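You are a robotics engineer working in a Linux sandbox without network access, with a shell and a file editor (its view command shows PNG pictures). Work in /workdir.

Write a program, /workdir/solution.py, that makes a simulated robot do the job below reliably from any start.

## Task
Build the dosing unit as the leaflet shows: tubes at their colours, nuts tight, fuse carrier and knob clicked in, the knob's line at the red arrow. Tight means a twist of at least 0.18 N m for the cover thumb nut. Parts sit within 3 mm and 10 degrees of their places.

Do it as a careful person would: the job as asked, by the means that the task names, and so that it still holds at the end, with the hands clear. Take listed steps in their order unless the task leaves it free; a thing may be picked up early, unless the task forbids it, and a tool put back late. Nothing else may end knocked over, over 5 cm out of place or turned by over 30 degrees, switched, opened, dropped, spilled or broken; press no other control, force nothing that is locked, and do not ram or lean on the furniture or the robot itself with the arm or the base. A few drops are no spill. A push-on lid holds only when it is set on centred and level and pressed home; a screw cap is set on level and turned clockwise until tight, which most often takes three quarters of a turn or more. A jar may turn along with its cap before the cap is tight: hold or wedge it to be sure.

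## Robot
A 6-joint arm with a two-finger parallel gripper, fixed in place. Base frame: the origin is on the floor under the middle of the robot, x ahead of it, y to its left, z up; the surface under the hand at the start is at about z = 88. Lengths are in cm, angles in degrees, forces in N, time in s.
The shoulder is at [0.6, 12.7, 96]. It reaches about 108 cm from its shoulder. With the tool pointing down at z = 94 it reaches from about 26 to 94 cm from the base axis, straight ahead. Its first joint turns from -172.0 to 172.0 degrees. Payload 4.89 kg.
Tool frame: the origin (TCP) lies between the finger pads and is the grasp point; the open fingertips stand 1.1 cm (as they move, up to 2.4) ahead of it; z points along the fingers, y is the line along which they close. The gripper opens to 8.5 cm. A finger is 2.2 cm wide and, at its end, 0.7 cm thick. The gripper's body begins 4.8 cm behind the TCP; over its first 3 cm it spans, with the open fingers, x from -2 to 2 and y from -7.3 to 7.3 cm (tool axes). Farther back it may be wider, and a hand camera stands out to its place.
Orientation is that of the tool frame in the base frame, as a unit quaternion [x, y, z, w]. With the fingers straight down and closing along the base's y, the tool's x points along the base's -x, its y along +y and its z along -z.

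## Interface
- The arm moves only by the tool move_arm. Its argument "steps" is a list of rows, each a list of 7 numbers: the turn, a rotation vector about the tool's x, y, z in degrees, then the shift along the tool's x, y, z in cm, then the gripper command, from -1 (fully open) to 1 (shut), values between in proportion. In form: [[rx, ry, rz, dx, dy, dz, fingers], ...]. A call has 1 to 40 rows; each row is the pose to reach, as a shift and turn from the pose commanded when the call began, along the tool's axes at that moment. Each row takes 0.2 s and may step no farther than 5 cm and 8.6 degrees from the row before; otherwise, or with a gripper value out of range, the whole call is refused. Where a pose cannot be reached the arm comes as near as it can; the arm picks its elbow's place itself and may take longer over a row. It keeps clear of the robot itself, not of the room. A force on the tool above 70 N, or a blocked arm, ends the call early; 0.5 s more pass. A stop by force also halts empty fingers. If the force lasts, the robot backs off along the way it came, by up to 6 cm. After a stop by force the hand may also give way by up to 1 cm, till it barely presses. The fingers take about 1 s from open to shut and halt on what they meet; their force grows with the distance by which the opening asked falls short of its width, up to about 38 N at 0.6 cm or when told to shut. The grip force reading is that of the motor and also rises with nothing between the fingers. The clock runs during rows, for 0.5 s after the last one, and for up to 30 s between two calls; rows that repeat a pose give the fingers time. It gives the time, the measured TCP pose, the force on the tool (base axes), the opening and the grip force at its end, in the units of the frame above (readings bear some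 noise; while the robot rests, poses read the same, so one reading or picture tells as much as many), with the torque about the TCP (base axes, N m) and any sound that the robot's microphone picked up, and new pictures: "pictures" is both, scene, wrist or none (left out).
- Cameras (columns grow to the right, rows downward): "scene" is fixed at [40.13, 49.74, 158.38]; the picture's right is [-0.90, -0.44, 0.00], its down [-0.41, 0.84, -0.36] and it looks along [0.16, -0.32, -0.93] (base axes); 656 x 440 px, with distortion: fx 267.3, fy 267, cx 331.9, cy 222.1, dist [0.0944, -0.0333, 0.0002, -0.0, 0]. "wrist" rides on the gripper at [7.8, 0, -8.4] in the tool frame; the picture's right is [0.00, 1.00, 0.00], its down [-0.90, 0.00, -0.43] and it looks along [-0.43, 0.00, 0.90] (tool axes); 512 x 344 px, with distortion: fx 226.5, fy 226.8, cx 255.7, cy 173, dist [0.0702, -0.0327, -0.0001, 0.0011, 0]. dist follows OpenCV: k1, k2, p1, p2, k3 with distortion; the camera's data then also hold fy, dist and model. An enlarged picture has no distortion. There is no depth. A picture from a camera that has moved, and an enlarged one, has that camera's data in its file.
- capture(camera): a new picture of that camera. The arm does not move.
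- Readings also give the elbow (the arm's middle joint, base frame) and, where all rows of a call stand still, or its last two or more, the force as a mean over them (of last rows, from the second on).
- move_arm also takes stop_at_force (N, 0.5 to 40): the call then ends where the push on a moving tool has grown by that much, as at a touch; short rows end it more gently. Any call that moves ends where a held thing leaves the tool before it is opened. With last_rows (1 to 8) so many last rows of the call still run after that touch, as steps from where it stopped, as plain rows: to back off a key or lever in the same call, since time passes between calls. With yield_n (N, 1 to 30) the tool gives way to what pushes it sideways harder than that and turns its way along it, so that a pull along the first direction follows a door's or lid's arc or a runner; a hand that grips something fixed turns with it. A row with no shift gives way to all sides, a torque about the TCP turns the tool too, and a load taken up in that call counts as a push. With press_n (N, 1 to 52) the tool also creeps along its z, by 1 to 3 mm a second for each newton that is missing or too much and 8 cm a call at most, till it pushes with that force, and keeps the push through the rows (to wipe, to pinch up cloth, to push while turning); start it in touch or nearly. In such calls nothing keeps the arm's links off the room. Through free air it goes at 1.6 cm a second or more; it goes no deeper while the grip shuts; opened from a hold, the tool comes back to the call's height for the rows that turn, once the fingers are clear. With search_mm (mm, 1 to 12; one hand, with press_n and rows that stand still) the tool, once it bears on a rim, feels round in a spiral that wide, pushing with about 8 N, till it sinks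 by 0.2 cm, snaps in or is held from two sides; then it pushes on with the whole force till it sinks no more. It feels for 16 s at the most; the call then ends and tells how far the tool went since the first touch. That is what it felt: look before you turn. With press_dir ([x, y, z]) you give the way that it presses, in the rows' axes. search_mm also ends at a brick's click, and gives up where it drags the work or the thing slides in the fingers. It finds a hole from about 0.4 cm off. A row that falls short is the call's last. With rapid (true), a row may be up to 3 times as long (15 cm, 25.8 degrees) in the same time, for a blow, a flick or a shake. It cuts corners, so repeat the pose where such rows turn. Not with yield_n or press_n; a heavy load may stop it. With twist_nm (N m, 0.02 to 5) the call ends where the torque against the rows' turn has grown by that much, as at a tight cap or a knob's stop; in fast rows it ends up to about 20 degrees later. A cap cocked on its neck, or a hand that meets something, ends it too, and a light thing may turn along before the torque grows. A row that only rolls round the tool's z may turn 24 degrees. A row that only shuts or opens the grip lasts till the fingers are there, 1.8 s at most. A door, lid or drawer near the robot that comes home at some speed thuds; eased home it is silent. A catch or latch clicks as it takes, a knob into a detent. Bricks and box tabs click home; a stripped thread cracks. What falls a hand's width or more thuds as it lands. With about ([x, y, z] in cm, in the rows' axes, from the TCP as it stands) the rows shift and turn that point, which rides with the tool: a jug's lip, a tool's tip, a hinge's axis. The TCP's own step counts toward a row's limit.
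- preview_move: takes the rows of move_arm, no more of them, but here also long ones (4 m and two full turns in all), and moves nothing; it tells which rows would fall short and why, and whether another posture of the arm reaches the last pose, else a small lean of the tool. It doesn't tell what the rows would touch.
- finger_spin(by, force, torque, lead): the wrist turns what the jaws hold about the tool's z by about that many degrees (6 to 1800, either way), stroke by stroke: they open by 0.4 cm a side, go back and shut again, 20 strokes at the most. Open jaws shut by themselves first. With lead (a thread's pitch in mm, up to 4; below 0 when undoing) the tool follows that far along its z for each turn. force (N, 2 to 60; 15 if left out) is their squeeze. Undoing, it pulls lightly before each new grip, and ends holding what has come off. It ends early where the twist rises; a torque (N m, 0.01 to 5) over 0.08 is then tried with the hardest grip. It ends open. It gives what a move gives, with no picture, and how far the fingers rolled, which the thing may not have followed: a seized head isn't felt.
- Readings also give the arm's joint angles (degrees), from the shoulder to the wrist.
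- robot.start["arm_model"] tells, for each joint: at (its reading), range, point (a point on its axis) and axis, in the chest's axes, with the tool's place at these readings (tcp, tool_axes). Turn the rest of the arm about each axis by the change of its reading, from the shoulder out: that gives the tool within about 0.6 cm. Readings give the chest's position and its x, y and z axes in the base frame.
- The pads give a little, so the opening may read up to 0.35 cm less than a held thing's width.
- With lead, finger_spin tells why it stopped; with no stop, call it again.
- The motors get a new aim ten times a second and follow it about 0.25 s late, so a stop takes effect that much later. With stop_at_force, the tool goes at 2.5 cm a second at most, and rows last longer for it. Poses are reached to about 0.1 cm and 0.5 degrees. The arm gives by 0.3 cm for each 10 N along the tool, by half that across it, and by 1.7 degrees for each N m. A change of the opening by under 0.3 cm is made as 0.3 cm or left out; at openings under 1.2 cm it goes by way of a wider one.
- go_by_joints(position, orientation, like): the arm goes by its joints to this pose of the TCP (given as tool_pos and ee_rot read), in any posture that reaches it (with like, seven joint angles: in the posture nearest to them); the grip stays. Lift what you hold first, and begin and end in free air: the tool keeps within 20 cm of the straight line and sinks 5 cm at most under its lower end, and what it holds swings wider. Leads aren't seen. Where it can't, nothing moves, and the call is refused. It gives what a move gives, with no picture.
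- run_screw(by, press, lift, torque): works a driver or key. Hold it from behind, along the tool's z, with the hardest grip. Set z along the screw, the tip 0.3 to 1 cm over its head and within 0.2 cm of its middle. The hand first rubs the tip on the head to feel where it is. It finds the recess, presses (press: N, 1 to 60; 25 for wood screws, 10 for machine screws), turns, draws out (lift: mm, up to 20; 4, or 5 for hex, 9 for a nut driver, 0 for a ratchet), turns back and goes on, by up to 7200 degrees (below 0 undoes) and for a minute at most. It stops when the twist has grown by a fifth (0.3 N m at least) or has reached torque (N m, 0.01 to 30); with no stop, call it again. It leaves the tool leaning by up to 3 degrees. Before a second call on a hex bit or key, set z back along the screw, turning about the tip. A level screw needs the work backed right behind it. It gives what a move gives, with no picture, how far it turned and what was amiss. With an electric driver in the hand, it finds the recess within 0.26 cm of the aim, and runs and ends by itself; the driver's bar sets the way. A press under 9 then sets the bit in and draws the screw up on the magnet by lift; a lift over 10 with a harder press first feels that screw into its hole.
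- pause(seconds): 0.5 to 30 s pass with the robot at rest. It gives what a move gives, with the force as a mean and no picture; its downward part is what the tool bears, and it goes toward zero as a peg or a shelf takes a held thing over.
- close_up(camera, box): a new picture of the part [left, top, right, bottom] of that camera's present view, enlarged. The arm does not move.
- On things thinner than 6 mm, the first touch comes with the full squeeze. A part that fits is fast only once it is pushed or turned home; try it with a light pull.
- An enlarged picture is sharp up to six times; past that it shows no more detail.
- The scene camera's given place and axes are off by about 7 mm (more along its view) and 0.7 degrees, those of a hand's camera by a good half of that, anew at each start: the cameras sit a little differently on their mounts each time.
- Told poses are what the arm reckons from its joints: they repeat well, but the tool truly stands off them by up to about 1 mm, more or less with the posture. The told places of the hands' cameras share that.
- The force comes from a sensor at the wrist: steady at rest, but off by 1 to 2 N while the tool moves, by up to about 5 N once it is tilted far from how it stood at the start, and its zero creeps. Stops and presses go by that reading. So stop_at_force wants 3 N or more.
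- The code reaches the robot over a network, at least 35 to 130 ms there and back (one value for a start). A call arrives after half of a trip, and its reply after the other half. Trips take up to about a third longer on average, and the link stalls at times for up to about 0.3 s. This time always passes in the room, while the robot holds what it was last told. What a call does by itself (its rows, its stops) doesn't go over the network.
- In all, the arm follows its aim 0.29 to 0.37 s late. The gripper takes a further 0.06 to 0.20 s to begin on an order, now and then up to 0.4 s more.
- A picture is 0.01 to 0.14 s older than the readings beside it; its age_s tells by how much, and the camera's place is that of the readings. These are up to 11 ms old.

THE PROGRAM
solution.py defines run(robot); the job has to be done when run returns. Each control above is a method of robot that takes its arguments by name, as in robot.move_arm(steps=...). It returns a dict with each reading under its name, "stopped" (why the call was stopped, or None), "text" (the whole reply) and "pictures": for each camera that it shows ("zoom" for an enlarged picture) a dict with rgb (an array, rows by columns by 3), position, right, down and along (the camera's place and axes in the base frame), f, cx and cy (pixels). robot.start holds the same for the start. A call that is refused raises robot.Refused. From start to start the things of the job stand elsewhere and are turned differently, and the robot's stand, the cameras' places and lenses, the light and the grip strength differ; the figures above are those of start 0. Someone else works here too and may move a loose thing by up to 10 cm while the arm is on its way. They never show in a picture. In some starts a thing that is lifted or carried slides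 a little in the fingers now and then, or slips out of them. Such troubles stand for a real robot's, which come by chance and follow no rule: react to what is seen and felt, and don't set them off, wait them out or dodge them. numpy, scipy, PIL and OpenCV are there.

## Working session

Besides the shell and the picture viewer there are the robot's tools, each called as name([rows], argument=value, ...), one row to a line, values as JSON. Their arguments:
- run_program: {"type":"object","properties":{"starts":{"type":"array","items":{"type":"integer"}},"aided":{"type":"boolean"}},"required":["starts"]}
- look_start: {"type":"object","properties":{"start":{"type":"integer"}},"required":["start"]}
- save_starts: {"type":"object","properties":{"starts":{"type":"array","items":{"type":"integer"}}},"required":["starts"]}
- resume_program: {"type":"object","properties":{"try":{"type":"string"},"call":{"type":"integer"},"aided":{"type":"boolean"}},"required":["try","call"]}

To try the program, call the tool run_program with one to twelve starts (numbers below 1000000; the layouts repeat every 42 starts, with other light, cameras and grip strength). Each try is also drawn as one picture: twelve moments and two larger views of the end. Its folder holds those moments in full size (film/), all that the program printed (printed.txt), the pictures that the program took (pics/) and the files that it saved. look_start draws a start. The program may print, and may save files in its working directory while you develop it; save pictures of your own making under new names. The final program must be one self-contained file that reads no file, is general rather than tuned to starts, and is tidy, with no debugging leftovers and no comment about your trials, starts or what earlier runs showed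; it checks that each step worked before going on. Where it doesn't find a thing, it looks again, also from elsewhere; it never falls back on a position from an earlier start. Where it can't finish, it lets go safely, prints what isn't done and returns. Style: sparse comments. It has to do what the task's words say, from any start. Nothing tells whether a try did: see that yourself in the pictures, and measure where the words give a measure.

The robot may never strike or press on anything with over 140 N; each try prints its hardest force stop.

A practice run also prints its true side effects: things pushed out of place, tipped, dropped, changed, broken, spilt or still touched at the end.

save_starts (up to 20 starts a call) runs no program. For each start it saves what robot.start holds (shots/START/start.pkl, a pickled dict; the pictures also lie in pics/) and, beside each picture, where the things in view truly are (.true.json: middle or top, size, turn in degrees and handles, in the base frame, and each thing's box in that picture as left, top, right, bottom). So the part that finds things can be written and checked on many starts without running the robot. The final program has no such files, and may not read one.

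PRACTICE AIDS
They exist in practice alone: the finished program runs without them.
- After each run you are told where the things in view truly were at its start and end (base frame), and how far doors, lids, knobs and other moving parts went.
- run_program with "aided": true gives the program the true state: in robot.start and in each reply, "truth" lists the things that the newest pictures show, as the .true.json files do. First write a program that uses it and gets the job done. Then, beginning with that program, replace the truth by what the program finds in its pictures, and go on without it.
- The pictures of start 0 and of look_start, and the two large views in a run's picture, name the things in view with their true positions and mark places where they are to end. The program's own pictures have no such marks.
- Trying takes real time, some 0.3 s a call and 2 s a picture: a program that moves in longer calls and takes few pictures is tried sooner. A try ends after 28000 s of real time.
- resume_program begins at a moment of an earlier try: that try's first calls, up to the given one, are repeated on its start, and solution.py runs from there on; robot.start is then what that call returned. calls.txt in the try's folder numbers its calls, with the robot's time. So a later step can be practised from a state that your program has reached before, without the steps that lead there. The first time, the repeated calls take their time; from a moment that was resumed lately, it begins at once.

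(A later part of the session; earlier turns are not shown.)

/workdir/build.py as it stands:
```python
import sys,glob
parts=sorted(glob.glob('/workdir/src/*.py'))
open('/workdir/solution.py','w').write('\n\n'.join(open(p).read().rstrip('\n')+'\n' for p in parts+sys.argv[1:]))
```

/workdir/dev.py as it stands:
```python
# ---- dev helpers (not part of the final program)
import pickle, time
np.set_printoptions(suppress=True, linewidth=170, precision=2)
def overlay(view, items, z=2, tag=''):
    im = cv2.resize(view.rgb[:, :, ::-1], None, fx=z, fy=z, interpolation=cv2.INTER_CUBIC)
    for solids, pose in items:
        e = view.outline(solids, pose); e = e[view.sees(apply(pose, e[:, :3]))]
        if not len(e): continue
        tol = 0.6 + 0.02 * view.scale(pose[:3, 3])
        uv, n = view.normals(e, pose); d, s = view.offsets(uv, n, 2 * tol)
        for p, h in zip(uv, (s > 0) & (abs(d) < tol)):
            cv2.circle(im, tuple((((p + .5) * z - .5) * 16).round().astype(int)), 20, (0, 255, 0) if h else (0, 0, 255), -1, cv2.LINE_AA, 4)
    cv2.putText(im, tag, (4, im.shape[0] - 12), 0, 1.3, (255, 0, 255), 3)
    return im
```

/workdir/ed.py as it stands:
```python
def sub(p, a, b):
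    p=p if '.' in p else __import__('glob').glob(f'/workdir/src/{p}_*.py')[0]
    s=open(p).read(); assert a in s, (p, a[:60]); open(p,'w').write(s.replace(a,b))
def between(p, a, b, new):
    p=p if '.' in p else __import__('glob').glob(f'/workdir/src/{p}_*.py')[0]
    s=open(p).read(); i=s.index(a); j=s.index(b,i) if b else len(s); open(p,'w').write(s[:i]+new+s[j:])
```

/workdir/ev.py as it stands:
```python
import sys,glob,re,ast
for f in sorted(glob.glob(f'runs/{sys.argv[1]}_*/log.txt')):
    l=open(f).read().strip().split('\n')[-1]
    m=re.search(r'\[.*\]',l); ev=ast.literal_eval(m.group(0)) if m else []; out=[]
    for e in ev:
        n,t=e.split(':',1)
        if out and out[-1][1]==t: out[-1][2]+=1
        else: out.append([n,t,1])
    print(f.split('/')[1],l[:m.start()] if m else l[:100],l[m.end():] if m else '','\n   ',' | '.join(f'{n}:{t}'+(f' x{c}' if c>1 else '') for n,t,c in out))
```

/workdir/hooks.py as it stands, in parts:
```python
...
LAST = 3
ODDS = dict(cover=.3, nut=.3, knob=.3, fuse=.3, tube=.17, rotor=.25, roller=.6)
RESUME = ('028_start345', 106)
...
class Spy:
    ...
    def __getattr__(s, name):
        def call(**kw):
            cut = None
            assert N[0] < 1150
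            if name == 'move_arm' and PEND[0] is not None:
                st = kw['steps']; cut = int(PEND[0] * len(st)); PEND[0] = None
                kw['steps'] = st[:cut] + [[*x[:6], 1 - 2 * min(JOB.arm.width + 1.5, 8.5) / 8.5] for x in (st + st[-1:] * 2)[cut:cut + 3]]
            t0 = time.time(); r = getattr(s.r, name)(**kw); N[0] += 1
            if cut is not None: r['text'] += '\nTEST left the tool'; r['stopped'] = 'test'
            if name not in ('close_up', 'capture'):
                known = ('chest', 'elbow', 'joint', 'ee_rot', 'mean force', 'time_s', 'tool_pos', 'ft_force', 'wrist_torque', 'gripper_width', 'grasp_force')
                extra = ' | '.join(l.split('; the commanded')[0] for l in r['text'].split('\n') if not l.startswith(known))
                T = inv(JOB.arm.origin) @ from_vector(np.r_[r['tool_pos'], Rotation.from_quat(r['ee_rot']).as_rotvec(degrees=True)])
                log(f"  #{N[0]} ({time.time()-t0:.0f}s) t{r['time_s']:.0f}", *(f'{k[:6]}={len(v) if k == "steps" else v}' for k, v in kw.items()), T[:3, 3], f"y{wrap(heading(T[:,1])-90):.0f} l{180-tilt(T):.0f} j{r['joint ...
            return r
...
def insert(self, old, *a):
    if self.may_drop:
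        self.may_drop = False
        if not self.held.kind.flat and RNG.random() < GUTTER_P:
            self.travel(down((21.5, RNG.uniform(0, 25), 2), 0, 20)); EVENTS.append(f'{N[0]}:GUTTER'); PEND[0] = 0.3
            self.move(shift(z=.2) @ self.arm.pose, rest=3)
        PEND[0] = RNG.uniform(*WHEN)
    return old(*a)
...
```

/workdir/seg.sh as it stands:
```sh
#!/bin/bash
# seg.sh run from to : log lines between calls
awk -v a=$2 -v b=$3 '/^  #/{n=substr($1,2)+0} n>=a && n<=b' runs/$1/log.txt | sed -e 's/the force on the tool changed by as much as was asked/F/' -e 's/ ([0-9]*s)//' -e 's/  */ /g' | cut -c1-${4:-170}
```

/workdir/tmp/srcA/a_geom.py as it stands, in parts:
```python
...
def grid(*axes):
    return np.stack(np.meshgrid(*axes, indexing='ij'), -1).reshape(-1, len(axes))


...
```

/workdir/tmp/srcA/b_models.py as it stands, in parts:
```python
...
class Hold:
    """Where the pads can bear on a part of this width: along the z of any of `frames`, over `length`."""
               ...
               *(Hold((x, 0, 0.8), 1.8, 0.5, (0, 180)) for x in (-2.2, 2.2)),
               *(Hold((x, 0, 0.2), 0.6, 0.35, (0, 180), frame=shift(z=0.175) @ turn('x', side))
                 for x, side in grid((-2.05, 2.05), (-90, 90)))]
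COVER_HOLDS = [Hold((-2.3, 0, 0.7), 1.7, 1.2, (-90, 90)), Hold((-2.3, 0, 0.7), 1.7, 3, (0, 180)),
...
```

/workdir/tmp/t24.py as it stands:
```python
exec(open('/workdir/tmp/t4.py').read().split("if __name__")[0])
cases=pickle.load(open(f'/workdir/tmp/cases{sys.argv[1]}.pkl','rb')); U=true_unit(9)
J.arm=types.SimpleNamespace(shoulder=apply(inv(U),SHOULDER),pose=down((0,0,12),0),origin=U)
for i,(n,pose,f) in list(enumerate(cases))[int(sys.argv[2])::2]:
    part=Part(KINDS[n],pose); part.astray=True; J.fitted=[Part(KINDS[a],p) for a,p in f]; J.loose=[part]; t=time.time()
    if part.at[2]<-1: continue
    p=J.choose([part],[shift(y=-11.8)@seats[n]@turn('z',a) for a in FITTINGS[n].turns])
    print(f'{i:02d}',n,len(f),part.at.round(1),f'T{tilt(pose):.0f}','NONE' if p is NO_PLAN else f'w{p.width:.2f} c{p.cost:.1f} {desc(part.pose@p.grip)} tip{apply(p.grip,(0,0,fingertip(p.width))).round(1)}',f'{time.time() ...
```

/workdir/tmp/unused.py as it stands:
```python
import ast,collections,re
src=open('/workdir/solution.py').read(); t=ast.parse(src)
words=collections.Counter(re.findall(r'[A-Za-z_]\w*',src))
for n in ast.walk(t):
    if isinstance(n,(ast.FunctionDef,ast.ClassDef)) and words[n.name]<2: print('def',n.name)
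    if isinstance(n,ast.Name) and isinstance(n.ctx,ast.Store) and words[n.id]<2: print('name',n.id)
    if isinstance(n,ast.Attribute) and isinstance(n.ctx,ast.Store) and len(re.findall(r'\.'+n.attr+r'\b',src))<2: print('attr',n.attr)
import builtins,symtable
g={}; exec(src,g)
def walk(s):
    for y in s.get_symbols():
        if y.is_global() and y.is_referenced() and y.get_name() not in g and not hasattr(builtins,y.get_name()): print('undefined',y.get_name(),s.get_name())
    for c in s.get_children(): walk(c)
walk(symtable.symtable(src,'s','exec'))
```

```bash
cd /workdir && ./seg.sh 029_start345 12 75 175 | grep -v -E "^(follow|glance|unit)" | cut -c1-175 | head -90
```

```text
 #12 t206 steps=6 [-1.61 -9.96 7.58] y-15 l7 j-7 F[0.1, -0.6, 0.7] M-0.01 w3.46 g0.0 
examine 13 rotor [ 0.6 -10.1 0.9] [ 0.06 -10.08 -0. ] yaw-99.1 tilt0.0 0.34
anyhow 13 rotor [ 0.23 -11.28 0.93] yaw-104.8 tilt85.1 0.72
plan 32.3 w0.35 [ 0.57 -9.98 1.05] yaw-15 lean5 tip [2.05 0.3 0.18] -> [ -3.68 -33.17 -3.97] yaw-120.0 tilt90.0
 #14 t220 steps=5 stop_a=10 [ -1.96 -11.11 7.59] y-15 l5 j-12 F[0.3, 0.5, -0.1] M-0.01 w1.31 g0.0 
 #15 t223 steps=1 stop_a=8 [ -1.89 -10.8 3.58] y-15 l5 j-12 F[0.3, -0.1, -0.8] M0.03 w1.31 g0.0 
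 #16 t224 steps=3 [ -1.91 -10.84 3.72] y-15 l5 j-12 F[-0.6, -0.4, 3.9] M0.02 w0.0 g22.3 stops so far: 1, the hardest at 70 N | stopped in row 2: the force on the tool passed i
MISHAP 16 the fingers did not close on it
 #17 t226 steps=3 [ -1.93 -10.85 3.65] y-15 l5 j-12 F[0.6, -0.3, 2.6] M0.01 w0.61 g0.2 stops so far: 1, the hardest at 70 N
 #18 t227 steps=3 [ -2.02 -11.17 7.57] y-15 l5 j-13 F[-0.1, 0.3, -0.5] M-0.01 w0.61 g0.0 stops so far: 1, the hardest at 70 N
 #19 t230 steps=7 [-7.03 0.01 14.94] y-0 l0 j-17 F[0.2, -1.0, 0.3] M0.0 w8.51 g0.0 stops so far: 1, the hardest at 70 N
 #21 t234 steps=7 [ 0.62 -10.1 11.96] y-0 l0 j-24 F[-0.2, 0.0, 0.3] M0.01 w8.51 g0.1 stops so far: 1, the hardest at 70 N
examine 23 rotor [ 0.1 -10.3 1.4] [-0.79 -9.89 0. ] yaw92.2 tilt0.0 0.33
anyhow 23 rotor [ 0.14 -11.14 1.01] yaw-90.1 tilt94.0 0.85
plan 33.2 w0.35 [ 0.15 -9.79 0.92] yaw180 lean7 tip [-2.05 -0.3 0.18] -> [-20.65 10.7 -5.17] yaw-75.0 tilt90.0
 #24 t254 steps=28 [ -2.16 -10.54 7.4 ] y-180 l7 j155 F[0.3, -0.1, 0.4] M0.02 w3.36 g0.1 stops so far: 1, the hardest at 70 N
examine 25 rotor [ 0.1 -9.8 0.9] [ 1.03 -9.95 -0. ] yaw54.4 tilt0.0 0.27
anyhow 25 rotor [ 0.15 -11.18 0.99] yaw-90.0 tilt93.7 0.83
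plan 32.6 w0.35 [ 0.15 -9.83 0.9 ] yaw-180 lean8 tip [2.05 0.3 0.18] -> [-20.65 10.7 -5.17] yaw-75.0 tilt90.0
 #26 t268 steps=4 stop_a=10 [ -2.24 -10.56 7.34] y-180 l8 j155 F[-0.5, -1.5, 0.7] M0.07 w1.34 g0.1 stops so far: 1, the hardest at 70 N
 #27 t271 steps=1 stop_a=8 [ -2.27 -10.78 3.41] y-180 l8 j154 F[0.2, -1.1, -0.2] M0.06 w1.34 g0.0 stops so far: 1, the hardest at 70 N
 #28 t273 steps=3 [ -2.24 -10.8 3.55] y-180 l8 j154 F[-0.2, -1.0, 2.9] M0.05 w0.0 g20.1 stops so far: 1, the hardest at 70 N
MISHAP 28 the fingers did not close on it
 #29 t275 steps=3 [ -2.27 -10.78 3.35] y-180 l8 j154 F[-0.1, -0.6, 0.7] M0.05 w0.61 g0.1 stops so far: 1, the hardest at 70 N
 #30 t276 steps=3 [ -2.3 -10.5 7.3] y-180 l8 j155 F[-0.2, -1.2, -0.4] M0.03 w0.61 g0.1 stops so far: 1, the hardest at 70 N
 #31 t283 steps=29 [-7.01 -0.02 14.97] y0 l0 j-17 F[0.5, -0.2, -0.3] M-0.01 w8.51 g0.0 stops so far: 1, the hardest at 70 N
 #33 t288 steps=7 [ 0.14 -9.83 11.97] y0 l0 j-24 F[0.6, -0.4, 0.8] M0.01 w8.51 g0.0 stops so far: 1, the hardest at 70 N
examine 35 rotor [ 0. -10.4 1.3] [ 0.16 -9.61 0. ] yaw89.2 tilt0.0 0.30
anyhow 35 rotor [ 0.15 -11.16 0.88] yaw-87.9 tilt94.6 0.85
plan 36.9 w0.35 [ 0.1 -9.81 0.78] yaw2 lean9 tip [2.05 0.3 0.18] -> [-20.65 10.7 -5.17] yaw-75.0 tilt90.0
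 #36 t303 steps=5 [ -2.26 -10.54 7.23] y2 l9 j-27 F[-0.3, 0.0, 0.7] M0.05 w3.36 g0.1 stops so far: 1, the hardest at 70 N
examine 37 rotor [ 0.1 -9.8 0.8] [-0.61 -9.97 0. ] yaw-84.8 tilt0.0 0.44
anyhow 37 rotor [ 0.1 -11.13 0.94] yaw-87.9 tilt92.8 0.81
plan 36.6 w0.35 [ 0.05 -9.78 0.88] yaw2 lean27 tip [-2.02 -0.31 0.18] -> [-20.65 10.7 -5.17] yaw-75.0 tilt90.0
 #38 t318 steps=6 stop_a=10 [ -2.95 -10.78 7.12] y2 l27 j-30 F[-0.7, -0.8, 0.1] M0.11 w1.34 g0.0 stops so far: 1, the hardest at 70 N
 #39 t321 steps=1 stop_a=8 [ -3.03 -10.94 3.13] y2 l27 j-31 F[-0.7, -1.2, -0.2] M0.16 w1.34 g0.1 stops so far: 1, the hardest at 70 N
 #40 t322 steps=3 [ -3.03 -10.94 3.13] y2 l27 j-31 F[-0.5, -1.1, -0.1] M0.15 w0.38 g26.1 stops so far: 1, the hardest at 70 N
 #41 t324 steps=3 [ -3.08 -10.93 7.1 ] y2 l27 j-31 F[-0.8, -1.4, -1.8] M0.16 w0.38 g26.2 stops so far: 1, the hardest at 70 N
 #42 t327 steps=11 [-23.49 10.05 7.83] y15 l20 j-29 F[-1.0, -0.3, -0.1] M0.03 w0.38 g26.2 stops so far: 1, the hardest at 70 N
 #43 t331 steps=3 stop_a=10 [-23.48 10.13 -1.1 ] y15 l20 j-29 F[-0.2, -0.5, 0.6] M0.09 w0.38 g26.4 stops so far: 1, the hardest at 70 N
hold 44 rotor [ 0.03 -0.05 -0.01 0.2 -0.55 1.18] 0.9
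 #45 t333 steps=1 [-23.38 10.17 -1.09] y16 l19 j-30 F[-0.5, -1.3, 0.3] M0.09 w0.38 g26.1 stops so far: 1, the hardest at 70 N
 #46 t335 steps=8 stop_a=4 [-23.41 10.16 -2.71] y16 l19 j-30 F[-0.6, -1.4, 0.4] M0.1 w0.38 g26.5 stops so far: 1, the hardest at 70 N | stopped in row 8: F
lowered -0.12
 #47 t337 steps=3 [-23.41 10.16 -2.7 ] y16 l19 j-30 F[-0.9, -1.8, 0.5] M0.12 w0.99 g0.1 stops so far: 1, the hardest at 70 N
 #48 t338 steps=3 [-23.41 10.17 1.35] y16 l19 j-30 F[-0.9, -1.4, 0.2] M0.08 w0.99 g0.1 stops so far: 1, the hardest at 70 N
plan 22.3 w4.1 [-21. 12. -5.17] yaw-75 lean45 tip [ 0. -0.21 0.9 ] -> [-21. 26. -6.] yaw-15.0 tilt0.0
 #49 t347 steps=21 [-21.21 13.06 0.64] y-75 l45 j96 F[-0.9, 0.1, 0.2] M0.15 w7.17 g0.2 stops so far: 1, the hardest at 70 N
examine 50 rotor [-21. 12. -5.2] [-20.97 12.39 -6. ] yaw19.2 tilt0.0 0.18
anyhow 50 rotor [-20.49 10.77 -5.2 ] yaw-73.8 tilt89.7 0.87
plan 22.0 w4.1 [-20.87 12.07 -5.19] yaw-74 lean45 tip [0. 0.21 0.9 ] -> [-21. 26. -6.] yaw165.0 tilt0.0
 #51 t360 steps=4 stop_a=10 [-21.12 13.1 0.64] y-74 l45 j94 F[-0.7, -0.4, -0.1] M0.14 w5.15 g0.0 stops so far: 1, the hardest at 70 N
 #52 t362 steps=1 stop_a=8 [-21.14 13.11 -3.35] y-74 l45 j94 F[-0.4, -1.2, 0.2] M0.13 w5.15 g0.1 stops so far: 1, the hardest at 70 N
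 #53 t364 steps=3 [-21.14 13.11 -3.35] y-74 l45 j94 F[-0.1, -1.0, 0.3] M0.12 w4.06 g29.7 stops so far: 1, the hardest at 70 N
 #54 t366 steps=3 [-21.15 13.1 0.65] y-74 l45 j94 F[-1.8, -0.7, -0.5] M0.22 w4.06 g29.4 stops so far: 1, the hardest at 70 N
 #55 t371 steps=21 [-21.4 24.22 -1.01] y-105 l45 j91 F[-0.8, 0.1, 0.3] M-0.11 w4.06 g30.0 stops so far: 1, the hardest at 70 N
 #56 t372 steps=2 stop_a=10 [-21.35 24.21 -2.02] y-105 l45 j91 F[-0.4, 1.4, 0.9] M-0.11 w4.06 g29.6 stops so far: 1, the hardest at 70 N
hold 57 rotor [ 0.01 0.02 0. 0.22 -0.08 0.23] 0.83
 #58 t374 steps=1 [-21.39 24.21 -2.1 ] y-105 l45 j91 F[-0.3, 0.8, 0.6] M-0.07 w4.06 g29.8 stops so far: 1, the hardest at 70 N
 #59 t376 steps=7 stop_a=4 [-21.48 24.19 -3.55] y-105 l45 j91 F[-0.3, 0.3, -0.2] M-0.09 w4.06 g29.7 stops so far: 1, the hardest at 70 N | stopped in row 7: F
lowered 0.02
 #60 t378 steps=3 [-21.48 24.19 -3.55] y-105 l45 j91 F[-0.5, 0.3, -0.8] M-0.08 w4.64 g0.1 stops so far: 1, the hardest at 70 N
 #61 t379 steps=3 [-21.46 24.21 0.46] y-105 l45 j91 F[0.0, 0.9, -0.9] M-0.06 w4.64 g0.0 stops so far: 1, the hardest at 70 N
plan 5.7 w1.6 [-21. 26. -4.65] yaw-15 lean10 tip [ 0.12 -0. 0.66] -> [ 0. -11.8 0.06] yaw180.0 tilt0.0
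 #62 t384 steps=21 [-20.67 25.93 1.07] y-15 l10 j25 F[0.9, -0.6, 0.5] M-0.04 w4.64 g0.1 stops so far: 1, the hardest at 70 N
examine 63 rotor [-21. 26. -4.6] [-20.97 26.01 -6. ] yaw-14.8 tilt0.0 0.88
plan 5.5 w1.6 [-20.97 26.01 -4.65] yaw-15 lean10 tip [-0.12 0. 0.66] -> [ 0. -11.8 0.06] yaw0.0 tilt0.0
 #64 t387 steps=4 stop_a=10 [-20.67 25.93 1.08] y-15 l10 j25 F[0.6, -0.4, 0.7] M-0.05 w2.62 g0.1 stops so far: 1, the hardest at 70 N
 #65 t390 steps=1 stop_a=8 [-20.65 25.94 -2.99] y-15 l10 j25 F[-0.2, -0.7, -0.2] M-0.03 w2.62 g0.1 stops so far: 1, the hardest at 70 N
 #66 t392 steps=3 [-20.65 25.94 -2.99] y-15 l10 j25 F[-0.1, -0.4, 0.2] M-0.03 w1.57 g29.9 stops so far: 1, the hardest at 70 N
 #67 t393 steps=3 [-20.68 25.94 1.01] y-15 l10 j25 F[0.7, -0.8, -0.1] M-0.05 w1.57 g29.8 stops so far: 1, the hardest at 70 N
 #68 t397 steps=15 [ 0.32 -11.81 7.98] y-0 l10 j-23 F[0.6, 0.0, 0.6] M-0.04 w1.57 g30.7 stops so far: 1, the hardest at 70 N
 #69 t399 steps=2 stop_a=10 [ 0.34 -11.78 6.8 ] y-0 l10 j-23 F[0.8, -0.3, 0.6] M-0.02 w1.57 g29.9 stops so far: 1, the hardest at 70 N
hold 70 rotor [ 0.01 0.03 0. 0.02 -0.28 0.17] 0.85
 #71 t400 steps=1 [ 0.41 -11.74 6.81] y-0 l10 j-23 F[0.2, -0.7, 0.5] M-0.05 w1.57 g29.7 stops so far: 1, the hardest at 70 N
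 #72 t404 steps=15 stop_a=6 [ 0.42 -11.78 3.09] y-0 l10 j-23 F[1.1, 0.1, 1.5] M-0.01 w1.57 g30.0 stops so far: 1, the hardest at 70 N | stopped in row 15: F
lowered 0.03
 #73 t406 steps=3 [ 0.41 -11.79 3.09] y-0 l10 j-23 F[0.7, 0.3, 0.7] M-0.02 w2.18 g0.0 stops so far: 1, the hardest at 70 N
 #74 t407 steps=3 [ 0.41 -11.8 7.13] y-0 l10 j-23 F[-0.1, -0.3, 0.1] M-0.04 w2.18 g0.1 stops so far: 1, the hardest at 70 N
 #75 t409 steps=1 [ 0.43 -11.82 7.08] y-0 l10 j-23 F[0.6, -0.1, 0.3] M-0.03 w8.51 g0.1 stops so far: 1, the hardest at 70 N
seated 76 rotor [ 0.05 0.03 0.1 -0.1 -0.15 0.05] 0.87
```

```bash
cd /workdir && export OMP_NUM_THREADS=1 OPENBLAS_NUM_THREADS=1 && cat > tmp/e1.py <<'E'
import sys; sys.path.insert(0,'.')
from ed import *
sub('b',"Hold((x, 0, 0.2), 0.6, 0.35","Hold((x, 0, -0.4), 0.6, 0.35")
sub('b',"grid((-2.05, 2.05), (-90, 90))","grid((-2.35, 2.35), (-90, 90))")
E
python3 tmp/e1.py; python3 - <<'E'
import pickle
c=pickle.load(open('/workdir/tmp/cases1.pkl','rb')); d=pickle.load(open('/workdir/tmp/cases345.pkl','rb')); e=pickle.load(open('/workdir/tmp/cases0.pkl','rb'))
pickle.dump(d[1:4]+[c[i] for i in (2,9,10,14,18,19,21)]+[e[5]],open('/workdir/tmp/cases2.pkl','wb'))
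E
(timeout 400 python3 tmp/t24.py 2 1 & timeout 400 python3 tmp/t24.py 2 0; wait) | sort
```

```text
00 rotor 2 [  0.6 -10.    0.9] T86 w0.35 c37.2 y-15t32 tip[-2.  -0.2  0.2] 5s
01 rotor 2 [ 0.6 -9.9  0.8] T89 w0.35 c38.9 y-13t38 tip[1.6 0.4 0.2] 5s
02 rotor 2 [  0.5 -10.    0.8] T94 w0.35 c39.1 y-14t37 tip[1.6 0.4 0.2] 4s
03 rotor 1 [1.3 0.3 1.3] T114 w0.35 c39.0 y-19t25 tip[-1.6 -0.4  0.2] 5s
04 rotor 1 [ 0.2 -1.7  0.9] T92 w0.35 c34.9 y11t10 tip[-3.1 -0.1  0.2] 5s
05 rotor 1 [-2.1 -0.8  0.8] T90 w0.35 c38.8 y114t30 tip[-1.6  0.4  0.2] 5s
06 rotor 1 [-2.7 -1.1  0.9] T98 w0.35 c35.1 y0t8 tip[ 3.1 -0.1  0.2] 5s
07 rotor 1 [ 1.  -2.2  1.7] T107 w0.35 c36.4 y-46t22 tip[2.3 0.  0.2] 5s
08 rotor 1 [2.4 0.5 1.7] T105 w0.35 c38.5 y32t36 tip[-3.1  0.1  0.2] 5s
09 rotor 1 [-0.6  1.9  0.8] T90 w4.80 c31.6 y-102t0 tip[-0.   0.1 -0.4] 5s
10 rotor 1 [ 1.9 -0.5  1. ] T84 w0.35 c66.7 y-106t30 tip[ 1.6 -0.4  0.2] 39s
```

```bash
cd /workdir && sed -i "s/^RESUME = .*/RESUME = None/; s/^DROP_P = .*/DROP_P = 1/; s/^LAST = .*/LAST = 9/; s/^WHEN = .*/WHEN = (0.7, 0.99)/; s/^GUTTER_P = .*/GUTTER_P = 0.12/; s/rotor=.25, roller=.6/rotor=.7, roller=.35/; s/N\[0\] < 1150/N[0] < 1300/" hooks.py && python3 build.py dev.py hooks.py && head -12 hooks.py
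```

```text
import os, traceback
cv2.setNumThreads(1)
SKIP_TURN = True
DROP_P = 1
GUTTER_P = 0.12
ORIGIN_P = 0
GO_ON = True
WHEN = (0.7, 0.99)
LAST = 9
ODDS = dict(cover=.3, nut=.3, knob=.3, fuse=.3, tube=.17, rotor=.7, roller=.35)
RESUME = None
SPECIAL = lambda job: False
```

run_program(starts=[370,375,380,385,390,395], aided=true)

```text
start 370: the program ran to its end; ended at 1046 s after 566 calls; force stops 0; side effects: none; picture: runs/030_start370/film.png
truly, at the start (base frame, cm): pump rotor middle [63.4, 63.6, 90.2], turned 122.0 degrees; pump roller middle [42.2, 49.0, 90.0], turned -45.0 degrees; pump roller middle [47.9, 53.0, 90.0], turned 42.0 degrees; detergent tube cartridge middle [50.9, 73.6, 90.0], turned -135.0 degrees; pump cover middle [87.0, 7.1, 90.0], turned 40.0 degrees; pump rotor middle [68.4, 50.4, 90.2], turned -157.0 degrees; pump roller middle [52.5, 59.3, 90.0], turned -121.0 degrees; pump roller middle [67.3, 60.1, 90.0], turned -131.0 degrees; softener tube cartridge middle [32.6, 47.3, 88.8], turned 38.0 degrees; pump cover middle [90.4, 18.5, 90.0], turned 45.0 degrees; pump rotor middle [76.2, 47.9, 90.2], turned -78.0 degrees; pump roller middle [63.9, 55.2, 90.0], turned 0.0 degrees; pump roller middle [55.7, 65.1, 90.0], turned -163.0 degrees; bleach tube cartridge middle [43.1, 65.8, 90.0], turned -135.0 degrees; pump cover middle [98.2, 28.4, 90.0], turned -143.0 degrees; cover thumb nut middle [83.7, 26.0, 89.9], turned -45.0 degrees
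truly, at the end (base frame, cm): pump rotor middle [73.0, 30.9, 95.1], turned -44.0 degrees; pump roller middle [57.6, 48.8, 95.3], turned -44.0 degrees; pump roller middle [63.4, 37.9, 95.3], turned -79.0 degrees; detergent tube cartridge middle [50.9, 73.6, 90.0], turned -135.0 degrees; pump cover middle [87.0, 7.1, 90.0], turned 40.0 degrees; pump rotor middle [64.7, 39.2, 95.1], turned 134.0 degrees; pump roller middle [66.0, 40.5, 95.3], turned -137.0 degrees; pump roller middle [55.0, 46.3, 95.3], turned -129.0 degrees; softener tube cartridge middle [32.6, 47.3, 88.8], turned 38.0 degrees; pump cover middle [90.4, 18.5, 90.0], turned 45.0 degrees; pump rotor middle [56.3, 47.6, 95.1], turned -45.0 degrees; pump roller middle [71.8, 29.6, 95.3], turned 128.0 degrees; pump roller middle [74.3, 32.2, 95.3], turned -68.0 degrees; bleach tube cartridge middle [43.1, 65.8, 90.0], turned -135.0 degrees; pump cover middle [98.2, 28.4, 90.0], turned -143.0 degrees; cover thumb nut middle [83.7, 26.0, 89.9], turned -45.0 degrees
rotor: it left the fingers
rotor: there was no room to take it
rotor: it left the fingers
roller: it left the fingers
roller: it left the fingers
roller: it left the fingers
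DONE 9 6

start 375: the program ran to its end; ended at 1291 s after 623 calls; force stops 0; side effects: none; picture: runs/030_start375/film.png
truly, at the start (base frame, cm): pump rotor middle [89.8, 13.7, 90.2], turned 79.0 degrees; pump roller middle [70.5, 13.0, 90.0], turned -142.0 degrees; pump roller middle [95.3, 15.5, 90.0], turned 84.0 degrees; detergent tube cartridge middle [93.0, 26.1, 90.0], turned -180.0 degrees; pump cover middle [64.0, -38.2, 89.7], turned 40.0 degrees; pump rotor middle [88.6, 8.2, 90.2], turned 142.0 degrees; pump roller middle [82.7, 16.6, 90.0], turned 147.0 degrees; softener tube cartridge middle [61.9, 19.4, 89.3], turned 9.0 degrees; pump cover middle [78.1, -43.1, 90.0], turned 114.0 degrees; pump rotor middle [87.9, -24.9, 90.2], turned -174.0 degrees; pump roller middle [91.4, -0.6, 90.0], turned -127.0 degrees; pump roller middle [87.0, 18.4, 90.0], turned -171.0 degrees; bleach tube cartridge middle [82.0, 26.1, 90.0], turned -180.0 degrees; pump cover middle [92.3, -40.8, 90.0], turned 0.0 degrees; cover thumb nut middle [82.5, -30.8, 89.9], turned -90.0 degrees; cover thumb nut middle [88.3, -30.8, 89.9], turned -90.0 degrees
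truly, at the end (base frame, cm): pump rotor middle [78.5, -8.0, 95.1], turned -91.0 degrees; pump roller middle [80.3, -8.0, 95.3], turned 126.0 degrees; pump roller middle [76.6, -19.8, 95.3], turned 178.0 degrees; detergent tube cartridge middle [93.0, 26.1, 90.0], turned -180.0 degrees; pump cover middle [64.0, -38.2, 89.7], turned 40.0 degrees; pump rotor middle [78.5, 3.8, 95.1], turned -91.0 degrees; pump roller middle [80.3, 3.8, 95.3], turned 169.0 degrees; pump roller middle [80.3, -19.8, 95.3], turned -173.0 degrees; softener tube cartridge middle [61.9, 19.4, 89.3], turned 9.0 degrees; pump cover middle [78.1, -43.1, 90.0], turned 114.0 degrees; pump rotor middle [78.5, -19.8, 95.1], turned 90.0 degrees; pump roller middle [76.7, 3.8, 95.3], turned -127.0 degrees; pump roller middle [76.7, -7.9, 95.3], turned 169.0 degrees; bleach tube cartridge middle [82.0, 26.1, 90.0], turned -180.0 degrees; pump cover middle [92.3, -40.8, 90.0], turned 0.0 degrees; cover thumb nut middle [82.5, -30.8, 89.9], turned -90.0 degrees
rotor: it left the fingers
rotor: it left the fingers
roller: it left the fingers
roller: it left the fingers
roller: it did not go on
roller: it left the fingers
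roller: it left the fingers
DONE 9 11

start 380: the program ran to its end; ended at 2418 s after 1300 calls; force stops 0; side effects: none; picture: runs/030_start380/film.png
truly, at the start (base frame, cm): pump rotor middle [59.4, 61.1, 90.2], turned 78.0 degrees; pump roller middle [31.6, 52.5, 90.0], turned -45.0 degrees; pump roller middle [36.9, 57.4, 90.0], turned 22.0 degrees; detergent tube cartridge middle [40.2, 77.1, 90.0], turned -135.0 degrees; pump cover middle [72.7, 9.9, 90.0], turned 136.0 degrees; pump rotor middle [62.5, 53.7, 90.2], turned -28.0 degrees; pump roller middle [49.3, 69.4, 90.0], turned -37.0 degrees; pump roller middle [39.5, 60.5, 90.0], turned 32.0 degrees; softener tube cartridge middle [18.5, 52.2, 88.8], turned 163.0 degrees; pump cover middle [82.0, 19.5, 90.0], turned -150.0 degrees; pump rotor middle [72.8, 49.8, 90.2], turned 138.0 degrees; pump roller middle [54.5, 55.6, 90.0], turned 145.0 degrees; pump roller middle [49.7, 60.2, 90.0], turned -134.0 degrees; bleach tube cartridge middle [32.5, 69.4, 90.0], turned -135.0 degrees; pump cover middle [90.0, 30.8, 90.0], turned 135.0 degrees; cover thumb nut middle [71.2, 25.7, 89.9], turned 141.0 degrees
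truly, at the end (base frame, cm): pump rotor middle [45.8, 51.1, 95.1], turned 135.0 degrees; pump roller middle [44.5, 49.9, 95.3], turned 21.0 degrees; pump roller middle [57.9, 9.3, 88.8], turned 45.0 degrees; detergent tube cartridge middle [40.2, 77.1, 90.0], turned -135.0 degrees; pump cover middle [72.7, 9.9, 90.0], turned 136.0 degrees; pump rotor middle [53.7, 72.7, 90.5], turned 135.0 degrees; pump roller middle [55.3, 44.0, 95.3], turned -53.0 degrees; pump roller middle [52.8, 41.5, 95.3], turned 23.0 degrees; softener tube cartridge middle [18.5, 52.2, 88.8], turned 163.0 degrees; pump cover middle [82.0, 19.5, 90.0], turned -150.0 degrees; pump rotor middle [54.1, 42.8, 95.1], turned 135.0 degrees; pump roller middle [61.2, 33.0, 94.8], turned -105.0 degrees; pump roller middle [47.1, 52.4, 95.3], turned -158.0 degrees; bleach tube cartridge middle [32.5, 69.4, 90.0], turned -135.0 degrees; pump cover middle [90.0, 30.8, 90.0], turned 135.0 degrees; cover thumb nut middle [71.2, 25.7, 89.9], turned 141.0 degrees
rotor: it left the fingers
rotor: it left the fingers
roller: it left the fingers
roller: it left the fingers
roller: it left the fingers
roller: it left the fingers
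roller: it sits askew
roller: it is not on its seat
roller: it left the fingers
roller: there was no room to take it
roller: the fingers did not close on it
roller: there was no room to take it
roller: it sits askew
roller: it sits askew
roller: it sits askew
roller: it sits askew
roller: it sits askew
roller: it sits askew
roller: it sits askew
roller: the fingers did not close on it
roller: it did not go on
roller: it did not go on
roller: it did not go on
roller: it did not go on
roller: it is no longer there
roller: it sits askew
AssertionError() 8 32

start 385: the program ran to its end; ended at 488 s after 255 calls; force stops 0; side effects: none; picture: runs/030_start385/film.png
truly, at the start (base frame, cm): pump rotor middle [86.0, 9.9, 90.2], turned 157.0 degrees; pump roller middle [64.5, 19.8, 90.0], turned -90.0 degrees; pump roller middle [69.5, 19.8, 90.0], turned -90.0 degrees; detergent tube cartridge middle [88.0, 31.1, 90.0], turned 180.0 degrees; pump cover middle [60.3, -40.4, 89.9], turned 68.0 degrees; pump rotor middle [86.1, -1.5, 90.2], turned 53.0 degrees; pump roller middle [89.3, 21.0, 90.0], turned 141.0 degrees; pump roller middle [80.3, 22.1, 90.0], turned -112.0 degrees; softener tube cartridge middle [66.0, 31.1, 90.0], turned 180.0 degrees; pump cover middle [77.0, -35.8, 90.0], turned 0.0 degrees; pump rotor middle [83.7, -17.7, 90.2], turned 96.0 degrees; pump roller middle [84.6, 15.6, 90.0], turned -120.0 degrees; pump roller middle [88.5, 16.0, 90.0], turned -173.0 degrees; bleach tube cartridge middle [77.0, 31.1, 90.0], turned 180.0 degrees; pump cover middle [93.3, -36.2, 89.9], turned -67.0 degrees; cover thumb nut middle [77.5, -25.8, 89.9], turned -90.0 degrees
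truly, at the end (base frame, cm): pump rotor middle [73.5, -3.0, 95.1], turned 91.0 degrees; pump roller middle [75.2, -14.8, 95.3], turned -110.0 degrees; pump roller middle [71.7, -14.8, 95.3], turned -91.0 degrees; detergent tube cartridge middle [88.0, 31.1, 90.0], turned 180.0 degrees; pump cover middle [60.3, -40.4, 89.9], turned 68.0 degrees; pump rotor middle [73.5, 8.8, 95.1], turned 90.0 degrees; pump roller middle [75.2, -3.0, 95.3], turned 125.0 degrees; pump roller middle [71.7, -3.0, 95.3], turned -127.0 degrees; softener tube cartridge middle [66.0, 31.1, 90.0], turned 180.0 degrees; pump cover middle [77.0, -35.8, 90.0], turned 0.0 degrees; pump rotor middle [73.5, -14.8, 95.1], turned 90.0 degrees; pump roller middle [75.3, 8.8, 95.3], turned -112.0 degrees; pump roller middle [71.7, 8.8, 95.3], turned -175.0 degrees; bleach tube cartridge middle [77.0, 31.1, 90.0], turned 180.0 degrees; pump cover middle [93.3, -36.2, 89.9], turned -67.0 degrees; cover thumb nut middle [77.5, -25.8, 89.9], turned -90.0 degrees
rotor: it left the fingers
roller: it left the fingers
DONE 9 2

start 390: the program ran to its end; ended at 639 s after 297 calls; force stops 0; side effects: none; picture: runs/030_start390/film.png
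truly, at the start (base frame, cm): pump rotor middle [61.6, -65.6, 90.2], turned -69.0 degrees; pump roller middle [57.0, -38.2, 90.0], turned 90.0 degrees; pump roller middle [64.7, -41.1, 90.0], turned 74.0 degrees; detergent tube cartridge middle [80.7, -43.8, 90.0], turned 135.0 degrees; pump cover middle [16.2, -71.5, 90.0], turned -179.0 degrees; pump rotor middle [56.6, -62.9, 90.2], turned 174.0 degrees; pump roller middle [62.6, -53.8, 90.0], turned 53.0 degrees; pump roller middle [70.4, -44.7, 90.0], turned 129.0 degrees; softener tube cartridge middle [65.1, -28.2, 90.0], turned 135.0 degrees; pump cover middle [25.6, -83.3, 90.0], turned -45.0 degrees; pump rotor middle [50.5, -72.1, 90.2], turned 51.0 degrees; pump roller middle [69.1, -52.8, 90.0], turned 140.0 degrees; pump roller middle [73.8, -50.6, 90.0], turned -26.0 degrees; bleach tube cartridge middle [72.9, -36.0, 90.0], turned 135.0 degrees; pump cover middle [36.2, -95.0, 90.0], turned -107.0 degrees; cover thumb nut middle [31.3, -77.2, 89.9], turned 100.0 degrees
truly, at the end (base frame, cm): pump rotor middle [54.6, -49.3, 95.1], turned 46.0 degrees; pump roller middle [36.7, -64.7, 95.3], turned 24.0 degrees; pump roller middle [45.1, -56.4, 95.3], turned 60.0 degrees; detergent tube cartridge middle [80.7, -43.8, 90.0], turned 135.0 degrees; pump cover middle [16.2, -71.5, 90.0], turned -179.0 degrees; pump rotor middle [46.3, -57.7, 95.1], turned 46.0 degrees; pump roller middle [39.2, -67.3, 95.3], turned 68.0 degrees; pump roller middle [55.9, -50.6, 95.3], turned 112.0 degrees; softener tube cartridge middle [65.1, -28.2, 90.0], turned 135.0 degrees; pump cover middle [25.6, -83.3, 90.0], turned -45.0 degrees; pump rotor middle [38.0, -66.0, 95.1], turned 45.0 degrees; pump roller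 middle [53.4, -48.1, 95.3], turned 136.0 degrees; pump roller middle [47.6, -58.9, 95.3], turned -42.0 degrees; bleach tube cartridge middle [72.9, -36.0, 90.0], turned 135.0 degrees; pump cover middle [36.2, -95.0, 90.0], turned -107.0 degrees; cover thumb nut middle [31.3, -77.2, 89.9], turned 100.0 degrees
rotor: it left the fingers
rotor: it left the fingers
rotor: it left the fingers
DONE 9 5

start 395: the program ran to its end; ended at 876 s after 457 calls; force stops 0; side effects: none; picture: runs/030_start395/film.png
truly, at the start (base frame, cm): pump rotor middle [83.1, 19.1, 90.2], turned 165.0 degrees; pump roller middle [52.5, 24.4, 88.8], turned 155.0 degrees; pump roller middle [81.0, 3.9, 90.0], turned 8.0 degrees; detergent tube cartridge middle [83.0, 36.1, 90.0], turned -180.0 degrees; pump cover middle [58.3, -29.0, 90.0], turned 88.0 degrees; pump rotor middle [74.4, 25.0, 90.2], turned 76.0 degrees; pump roller middle [78.6, 8.3, 90.0], turned -170.0 degrees; pump roller middle [78.0, 15.3, 90.0], turned 68.0 degrees; softener tube cartridge middle [61.0, 36.1, 90.0], turned -180.0 degrees; pump cover middle [72.0, -30.8, 90.0], turned 0.0 degrees; pump rotor middle [80.3, -2.1, 90.2], turned -158.0 degrees; pump roller middle [83.5, 10.4, 90.0], turned 136.0 degrees; pump roller middle [84.5, 24.8, 90.0], turned -90.0 degrees; bleach tube cartridge middle [72.0, 36.1, 90.0], turned -180.0 degrees; pump cover middle [88.5, -29.6, 89.9], turned -106.0 degrees; cover thumb nut middle [72.5, -20.8, 89.9], turned -90.0 degrees
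truly, at the end (base frame, cm): pump rotor middle [68.5, 2.0, 95.1], turned -89.0 degrees; pump roller middle [66.7, 2.0, 95.3], turned 139.0 degrees; pump roller middle [70.3, 13.8, 95.3], turned 21.0 degrees; detergent tube cartridge middle [83.0, 36.1, 90.0], turned -180.0 degrees; pump cover middle [58.3, -29.0, 90.0], turned 88.0 degrees; pump rotor middle [68.5, 13.8, 95.1], turned 90.0 degrees; pump roller middle [66.7, 13.8, 95.3], turned -169.0 degrees; pump roller middle [66.8, -9.8, 95.3], turned -66.0 degrees; softener tube cartridge middle [61.0, 36.1, 90.0], turned -180.0 degrees; pump cover middle [72.0, -30.8, 90.0], turned 0.0 degrees; pump rotor middle [68.5, -9.8, 95.1], turned 90.0 degrees; pump roller middle [70.3, 2.1, 95.3], turned 38.0 degrees; pump roller middle [70.3, -9.8, 95.3], turned 42.0 degrees; bleach tube cartridge middle [72.0, 36.1, 90.0], turned -180.0 degrees; pump cover middle [88.5, -29.6, 89.9], turned -106.0 degrees; cover thumb nut middle [72.5, -20.8, 89.9], turned -90.0 degrees
rotor: it is no longer there
rotor: it left the fingers
roller: it left the fingers
roller: it left the fingers
roller: it left the fingers
roller: it is no longer there
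roller: it is no longer there
roller: it is no longer there
DONE 9 10
```

```bash
cd /workdir && python3 build.py; python3 ev.py 030 | cut -c1-600; grep -n -E "^(examine|anyhow) [0-9]+ rotor" runs/030_start380/log.txt | awk -F: '{print $2}' | awk '$2>150' | tr -s ' ' | cut -c1-110 | head -60
```

```text
030_start370 END DONE 9   real 1768 cpu 388 
    67:rotor: TESTDROP | 78:rotor: there was no room to take it | 151:rotor: TESTDROP | 210:roller: TESTDROP x2 | 527:roller: it left the fingers
030_start375 END DONE 9   real 1996 cpu 444 
    72:rotor: TESTDROP x2 | 229:roller: TESTDROP x2 | 297:roller slid 0.1/6 | 312:roller: it did not go on | 315:roller slid 0.7/-5 | 347:GUTTER | 348:roller: TESTDROP | 597:GUTTER | 598:roller: TESTDROP
030_start380 END AssertionError() 8   real 3545 cpu 708 
    62:rotor: TESTDROP | 112:GUTTER | 113:rotor: TESTDROP | 389:STUCK no rotor is in sight | 415:roller: TESTDROP x2 | 477:GUTTER | 478:roller: TESTDROP x2 | 649:roller: it sits askew | 664:roller slid 0.2/4 | 672:roller: it is not on its seat | 687:roller: it left the fingers | 724:roller: there was no room to take it | 786:roller: the fingers did not close on it | 864:roller: there was no room to take it | 913:roller: it sits askew x6 | 1026:STUCK the roller did not go on | 1049:roller: it sits askew | 1058:roller: the fingers did not close on it | 1105:roller: it did not go on x4 | 1218:rol
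030_start385 END DONE 9   real 826 cpu 113 
    62:rotor: TESTDROP | 166:roller: it left the fingers
030_start390 END DONE 9   real 1165 cpu 250 
    68:rotor: TESTDROP | 88:rotor slid 0.3/3 | 116:rotor: TESTDROP | 163:rotor slid 0.1/-5 | 176:rotor: TESTDROP
030_start395 END DONE 9   real 1374 cpu 257 
    60:rotor: it is no longer there | 91:rotor: TESTDROP | 110:rotor slid 0.2/19 | 186:roller: TESTDROP x2 | 308:GUTTER | 309:roller: TESTDROP | 363:roller: it is no longer there x3
examine 166 rotor [ -7.6 -25.9 -3.5] 0.00
anyhow 166 rotor 0.00
examine 191 rotor [ -7.6 -25.9 -3.5] [ -6.85 -25.75 -2.8 ] yaw-159.4 tilt180.0 0.01
anyhow 191 rotor [ -9.74 -26.95 -1.5 ] yaw-146.0 tilt118.4 0.27
examine 193 rotor [-21. 12. -5.2] [-21.02 12.52 -6. ] yaw-169.9 tilt0.0 0.19
anyhow 193 rotor [-21.11 10.65 -5.06] yaw-90.1 tilt99.0 0.77
examine 231 rotor [20.3 21.6 -4.7] [20.91 21.64 -4. ] yaw-111.1 tilt180.0 0.22
anyhow 231 rotor 0.00
examine 252 rotor [ -7.6 -25.9 -3.5] 0.00
anyhow 252 rotor 0.00
examine 277 rotor [ -7.5 -25.9 -3.4] [ -7.39 -25.78 -4.8 ] yaw36.5 tilt0.0 0.08
anyhow 277 rotor [ -8.01 -25.46 -2.38] yaw162.0 tilt148.1 0.38
examine 282 rotor [-3. 32. -3.4] [-2.89 32.02 -4.79] yaw116.5 tilt0.0 0.89
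examine 358 rotor [ -7.6 -25.9 -3.5] 0.00
anyhow 358 rotor [ -7.86 -26.53 -1.82] yaw-14.4 tilt115.6 0.16
examine 389 rotor [ -7.6 -25.8 -3.5] [ -7.3 -25.7 -4.8] yaw36.3 tilt0.0 0.06
anyhow 389 rotor [ -7.93 -26.83 -1.71] yaw-41.7 tilt119.6 0.33
```

```bash
cd /workdir && python3 build.py && wc -l solution.py src/*.py && python3 tmp/unused.py; awk 'length>120' solution.py | wc -l; ls runs | tail -20; ls runs/030_start380 | head -60
```

```text
  1676 solution.py
   257 src/a_geom.py
   157 src/b_models.py
   245 src/c_vision.py
   110 src/d_arm.py
   167 src/e_bench.py
   261 src/f_plan.py
   467 src/g_job.py
  3340 total
undefined y top
undefined solid top
undefined s top
undefined x top
undefined top top
undefined kind top
0
027_start317
027_start321
027_start324
027_start328
027_start331
027_start335
027_start338
028_start340
028_start345
028_start350
028_start355
028_start360
028_start365
029_start345
030_start370
030_start375
030_start380
030_start385
030_start390
030_start395
calls.txt
film
film.png
log.txt
o0021_ex_rotor.jpg
o0022_ex_rotor.jpg
o0023_ex_rotor.jpg
o0024_ex_knob.jpg
o0025_ex_nut.jpg
o0026_ex_nut.jpg
o0027_ex_nut.jpg
o0028_ex_roller.jpg
o0029_ex_roller.jpg
o0030_ex_roller.jpg
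o0031_ex_roller.jpg
o0034_ex_blue.jpg
o0035_ex_knob.jpg
o0036_ex_roller.jpg
o0039_ex_yellow.jpg
o0042_ex_pink.jpg
o0043_ex_roller.jpg
o0048_ex_fuse.jpg
o0051_ex_cover.jpg
o0052_ex_cover.jpg
o0055_ex_cover.jpg
o0057_ex_rotor.jpg
o0068_gl.jpg
o0069_any.jpg
o0069_ex_rotor.jpg
o0071_any.jpg
o0071_ex_rotor.jpg
o0074_any.jpg
o0074_ex_rotor.jpg
o0076_any.jpg
o0076_ex_rotor.jpg
o0083_hold_rotor.jpg
o0090_ex_rotor.jpg
o0097_hold_rotor.jpg
o0103_seat_rotor.jpg
o0106_ex_rotor.jpg
o0119_gl.jpg
o0121_gl.jpg
o0123_gl.jpg
o0125_gl.jpg
o0127_gl.jpg
o0129_gl.jpg
o0131_gl.jpg
o0133_gl.jpg
o0135_gl.jpg
o0137_gl.jpg
o0139_gl.jpg
o0141_gl.jpg
o0143_gl.jpg
o0145_gl.jpg
o0147_gl.jpg
o0149_gl.jpg
o0151_gl.jpg
o0153_gl.jpg
o0155_gl.jpg
o0157_gl.jpg
```

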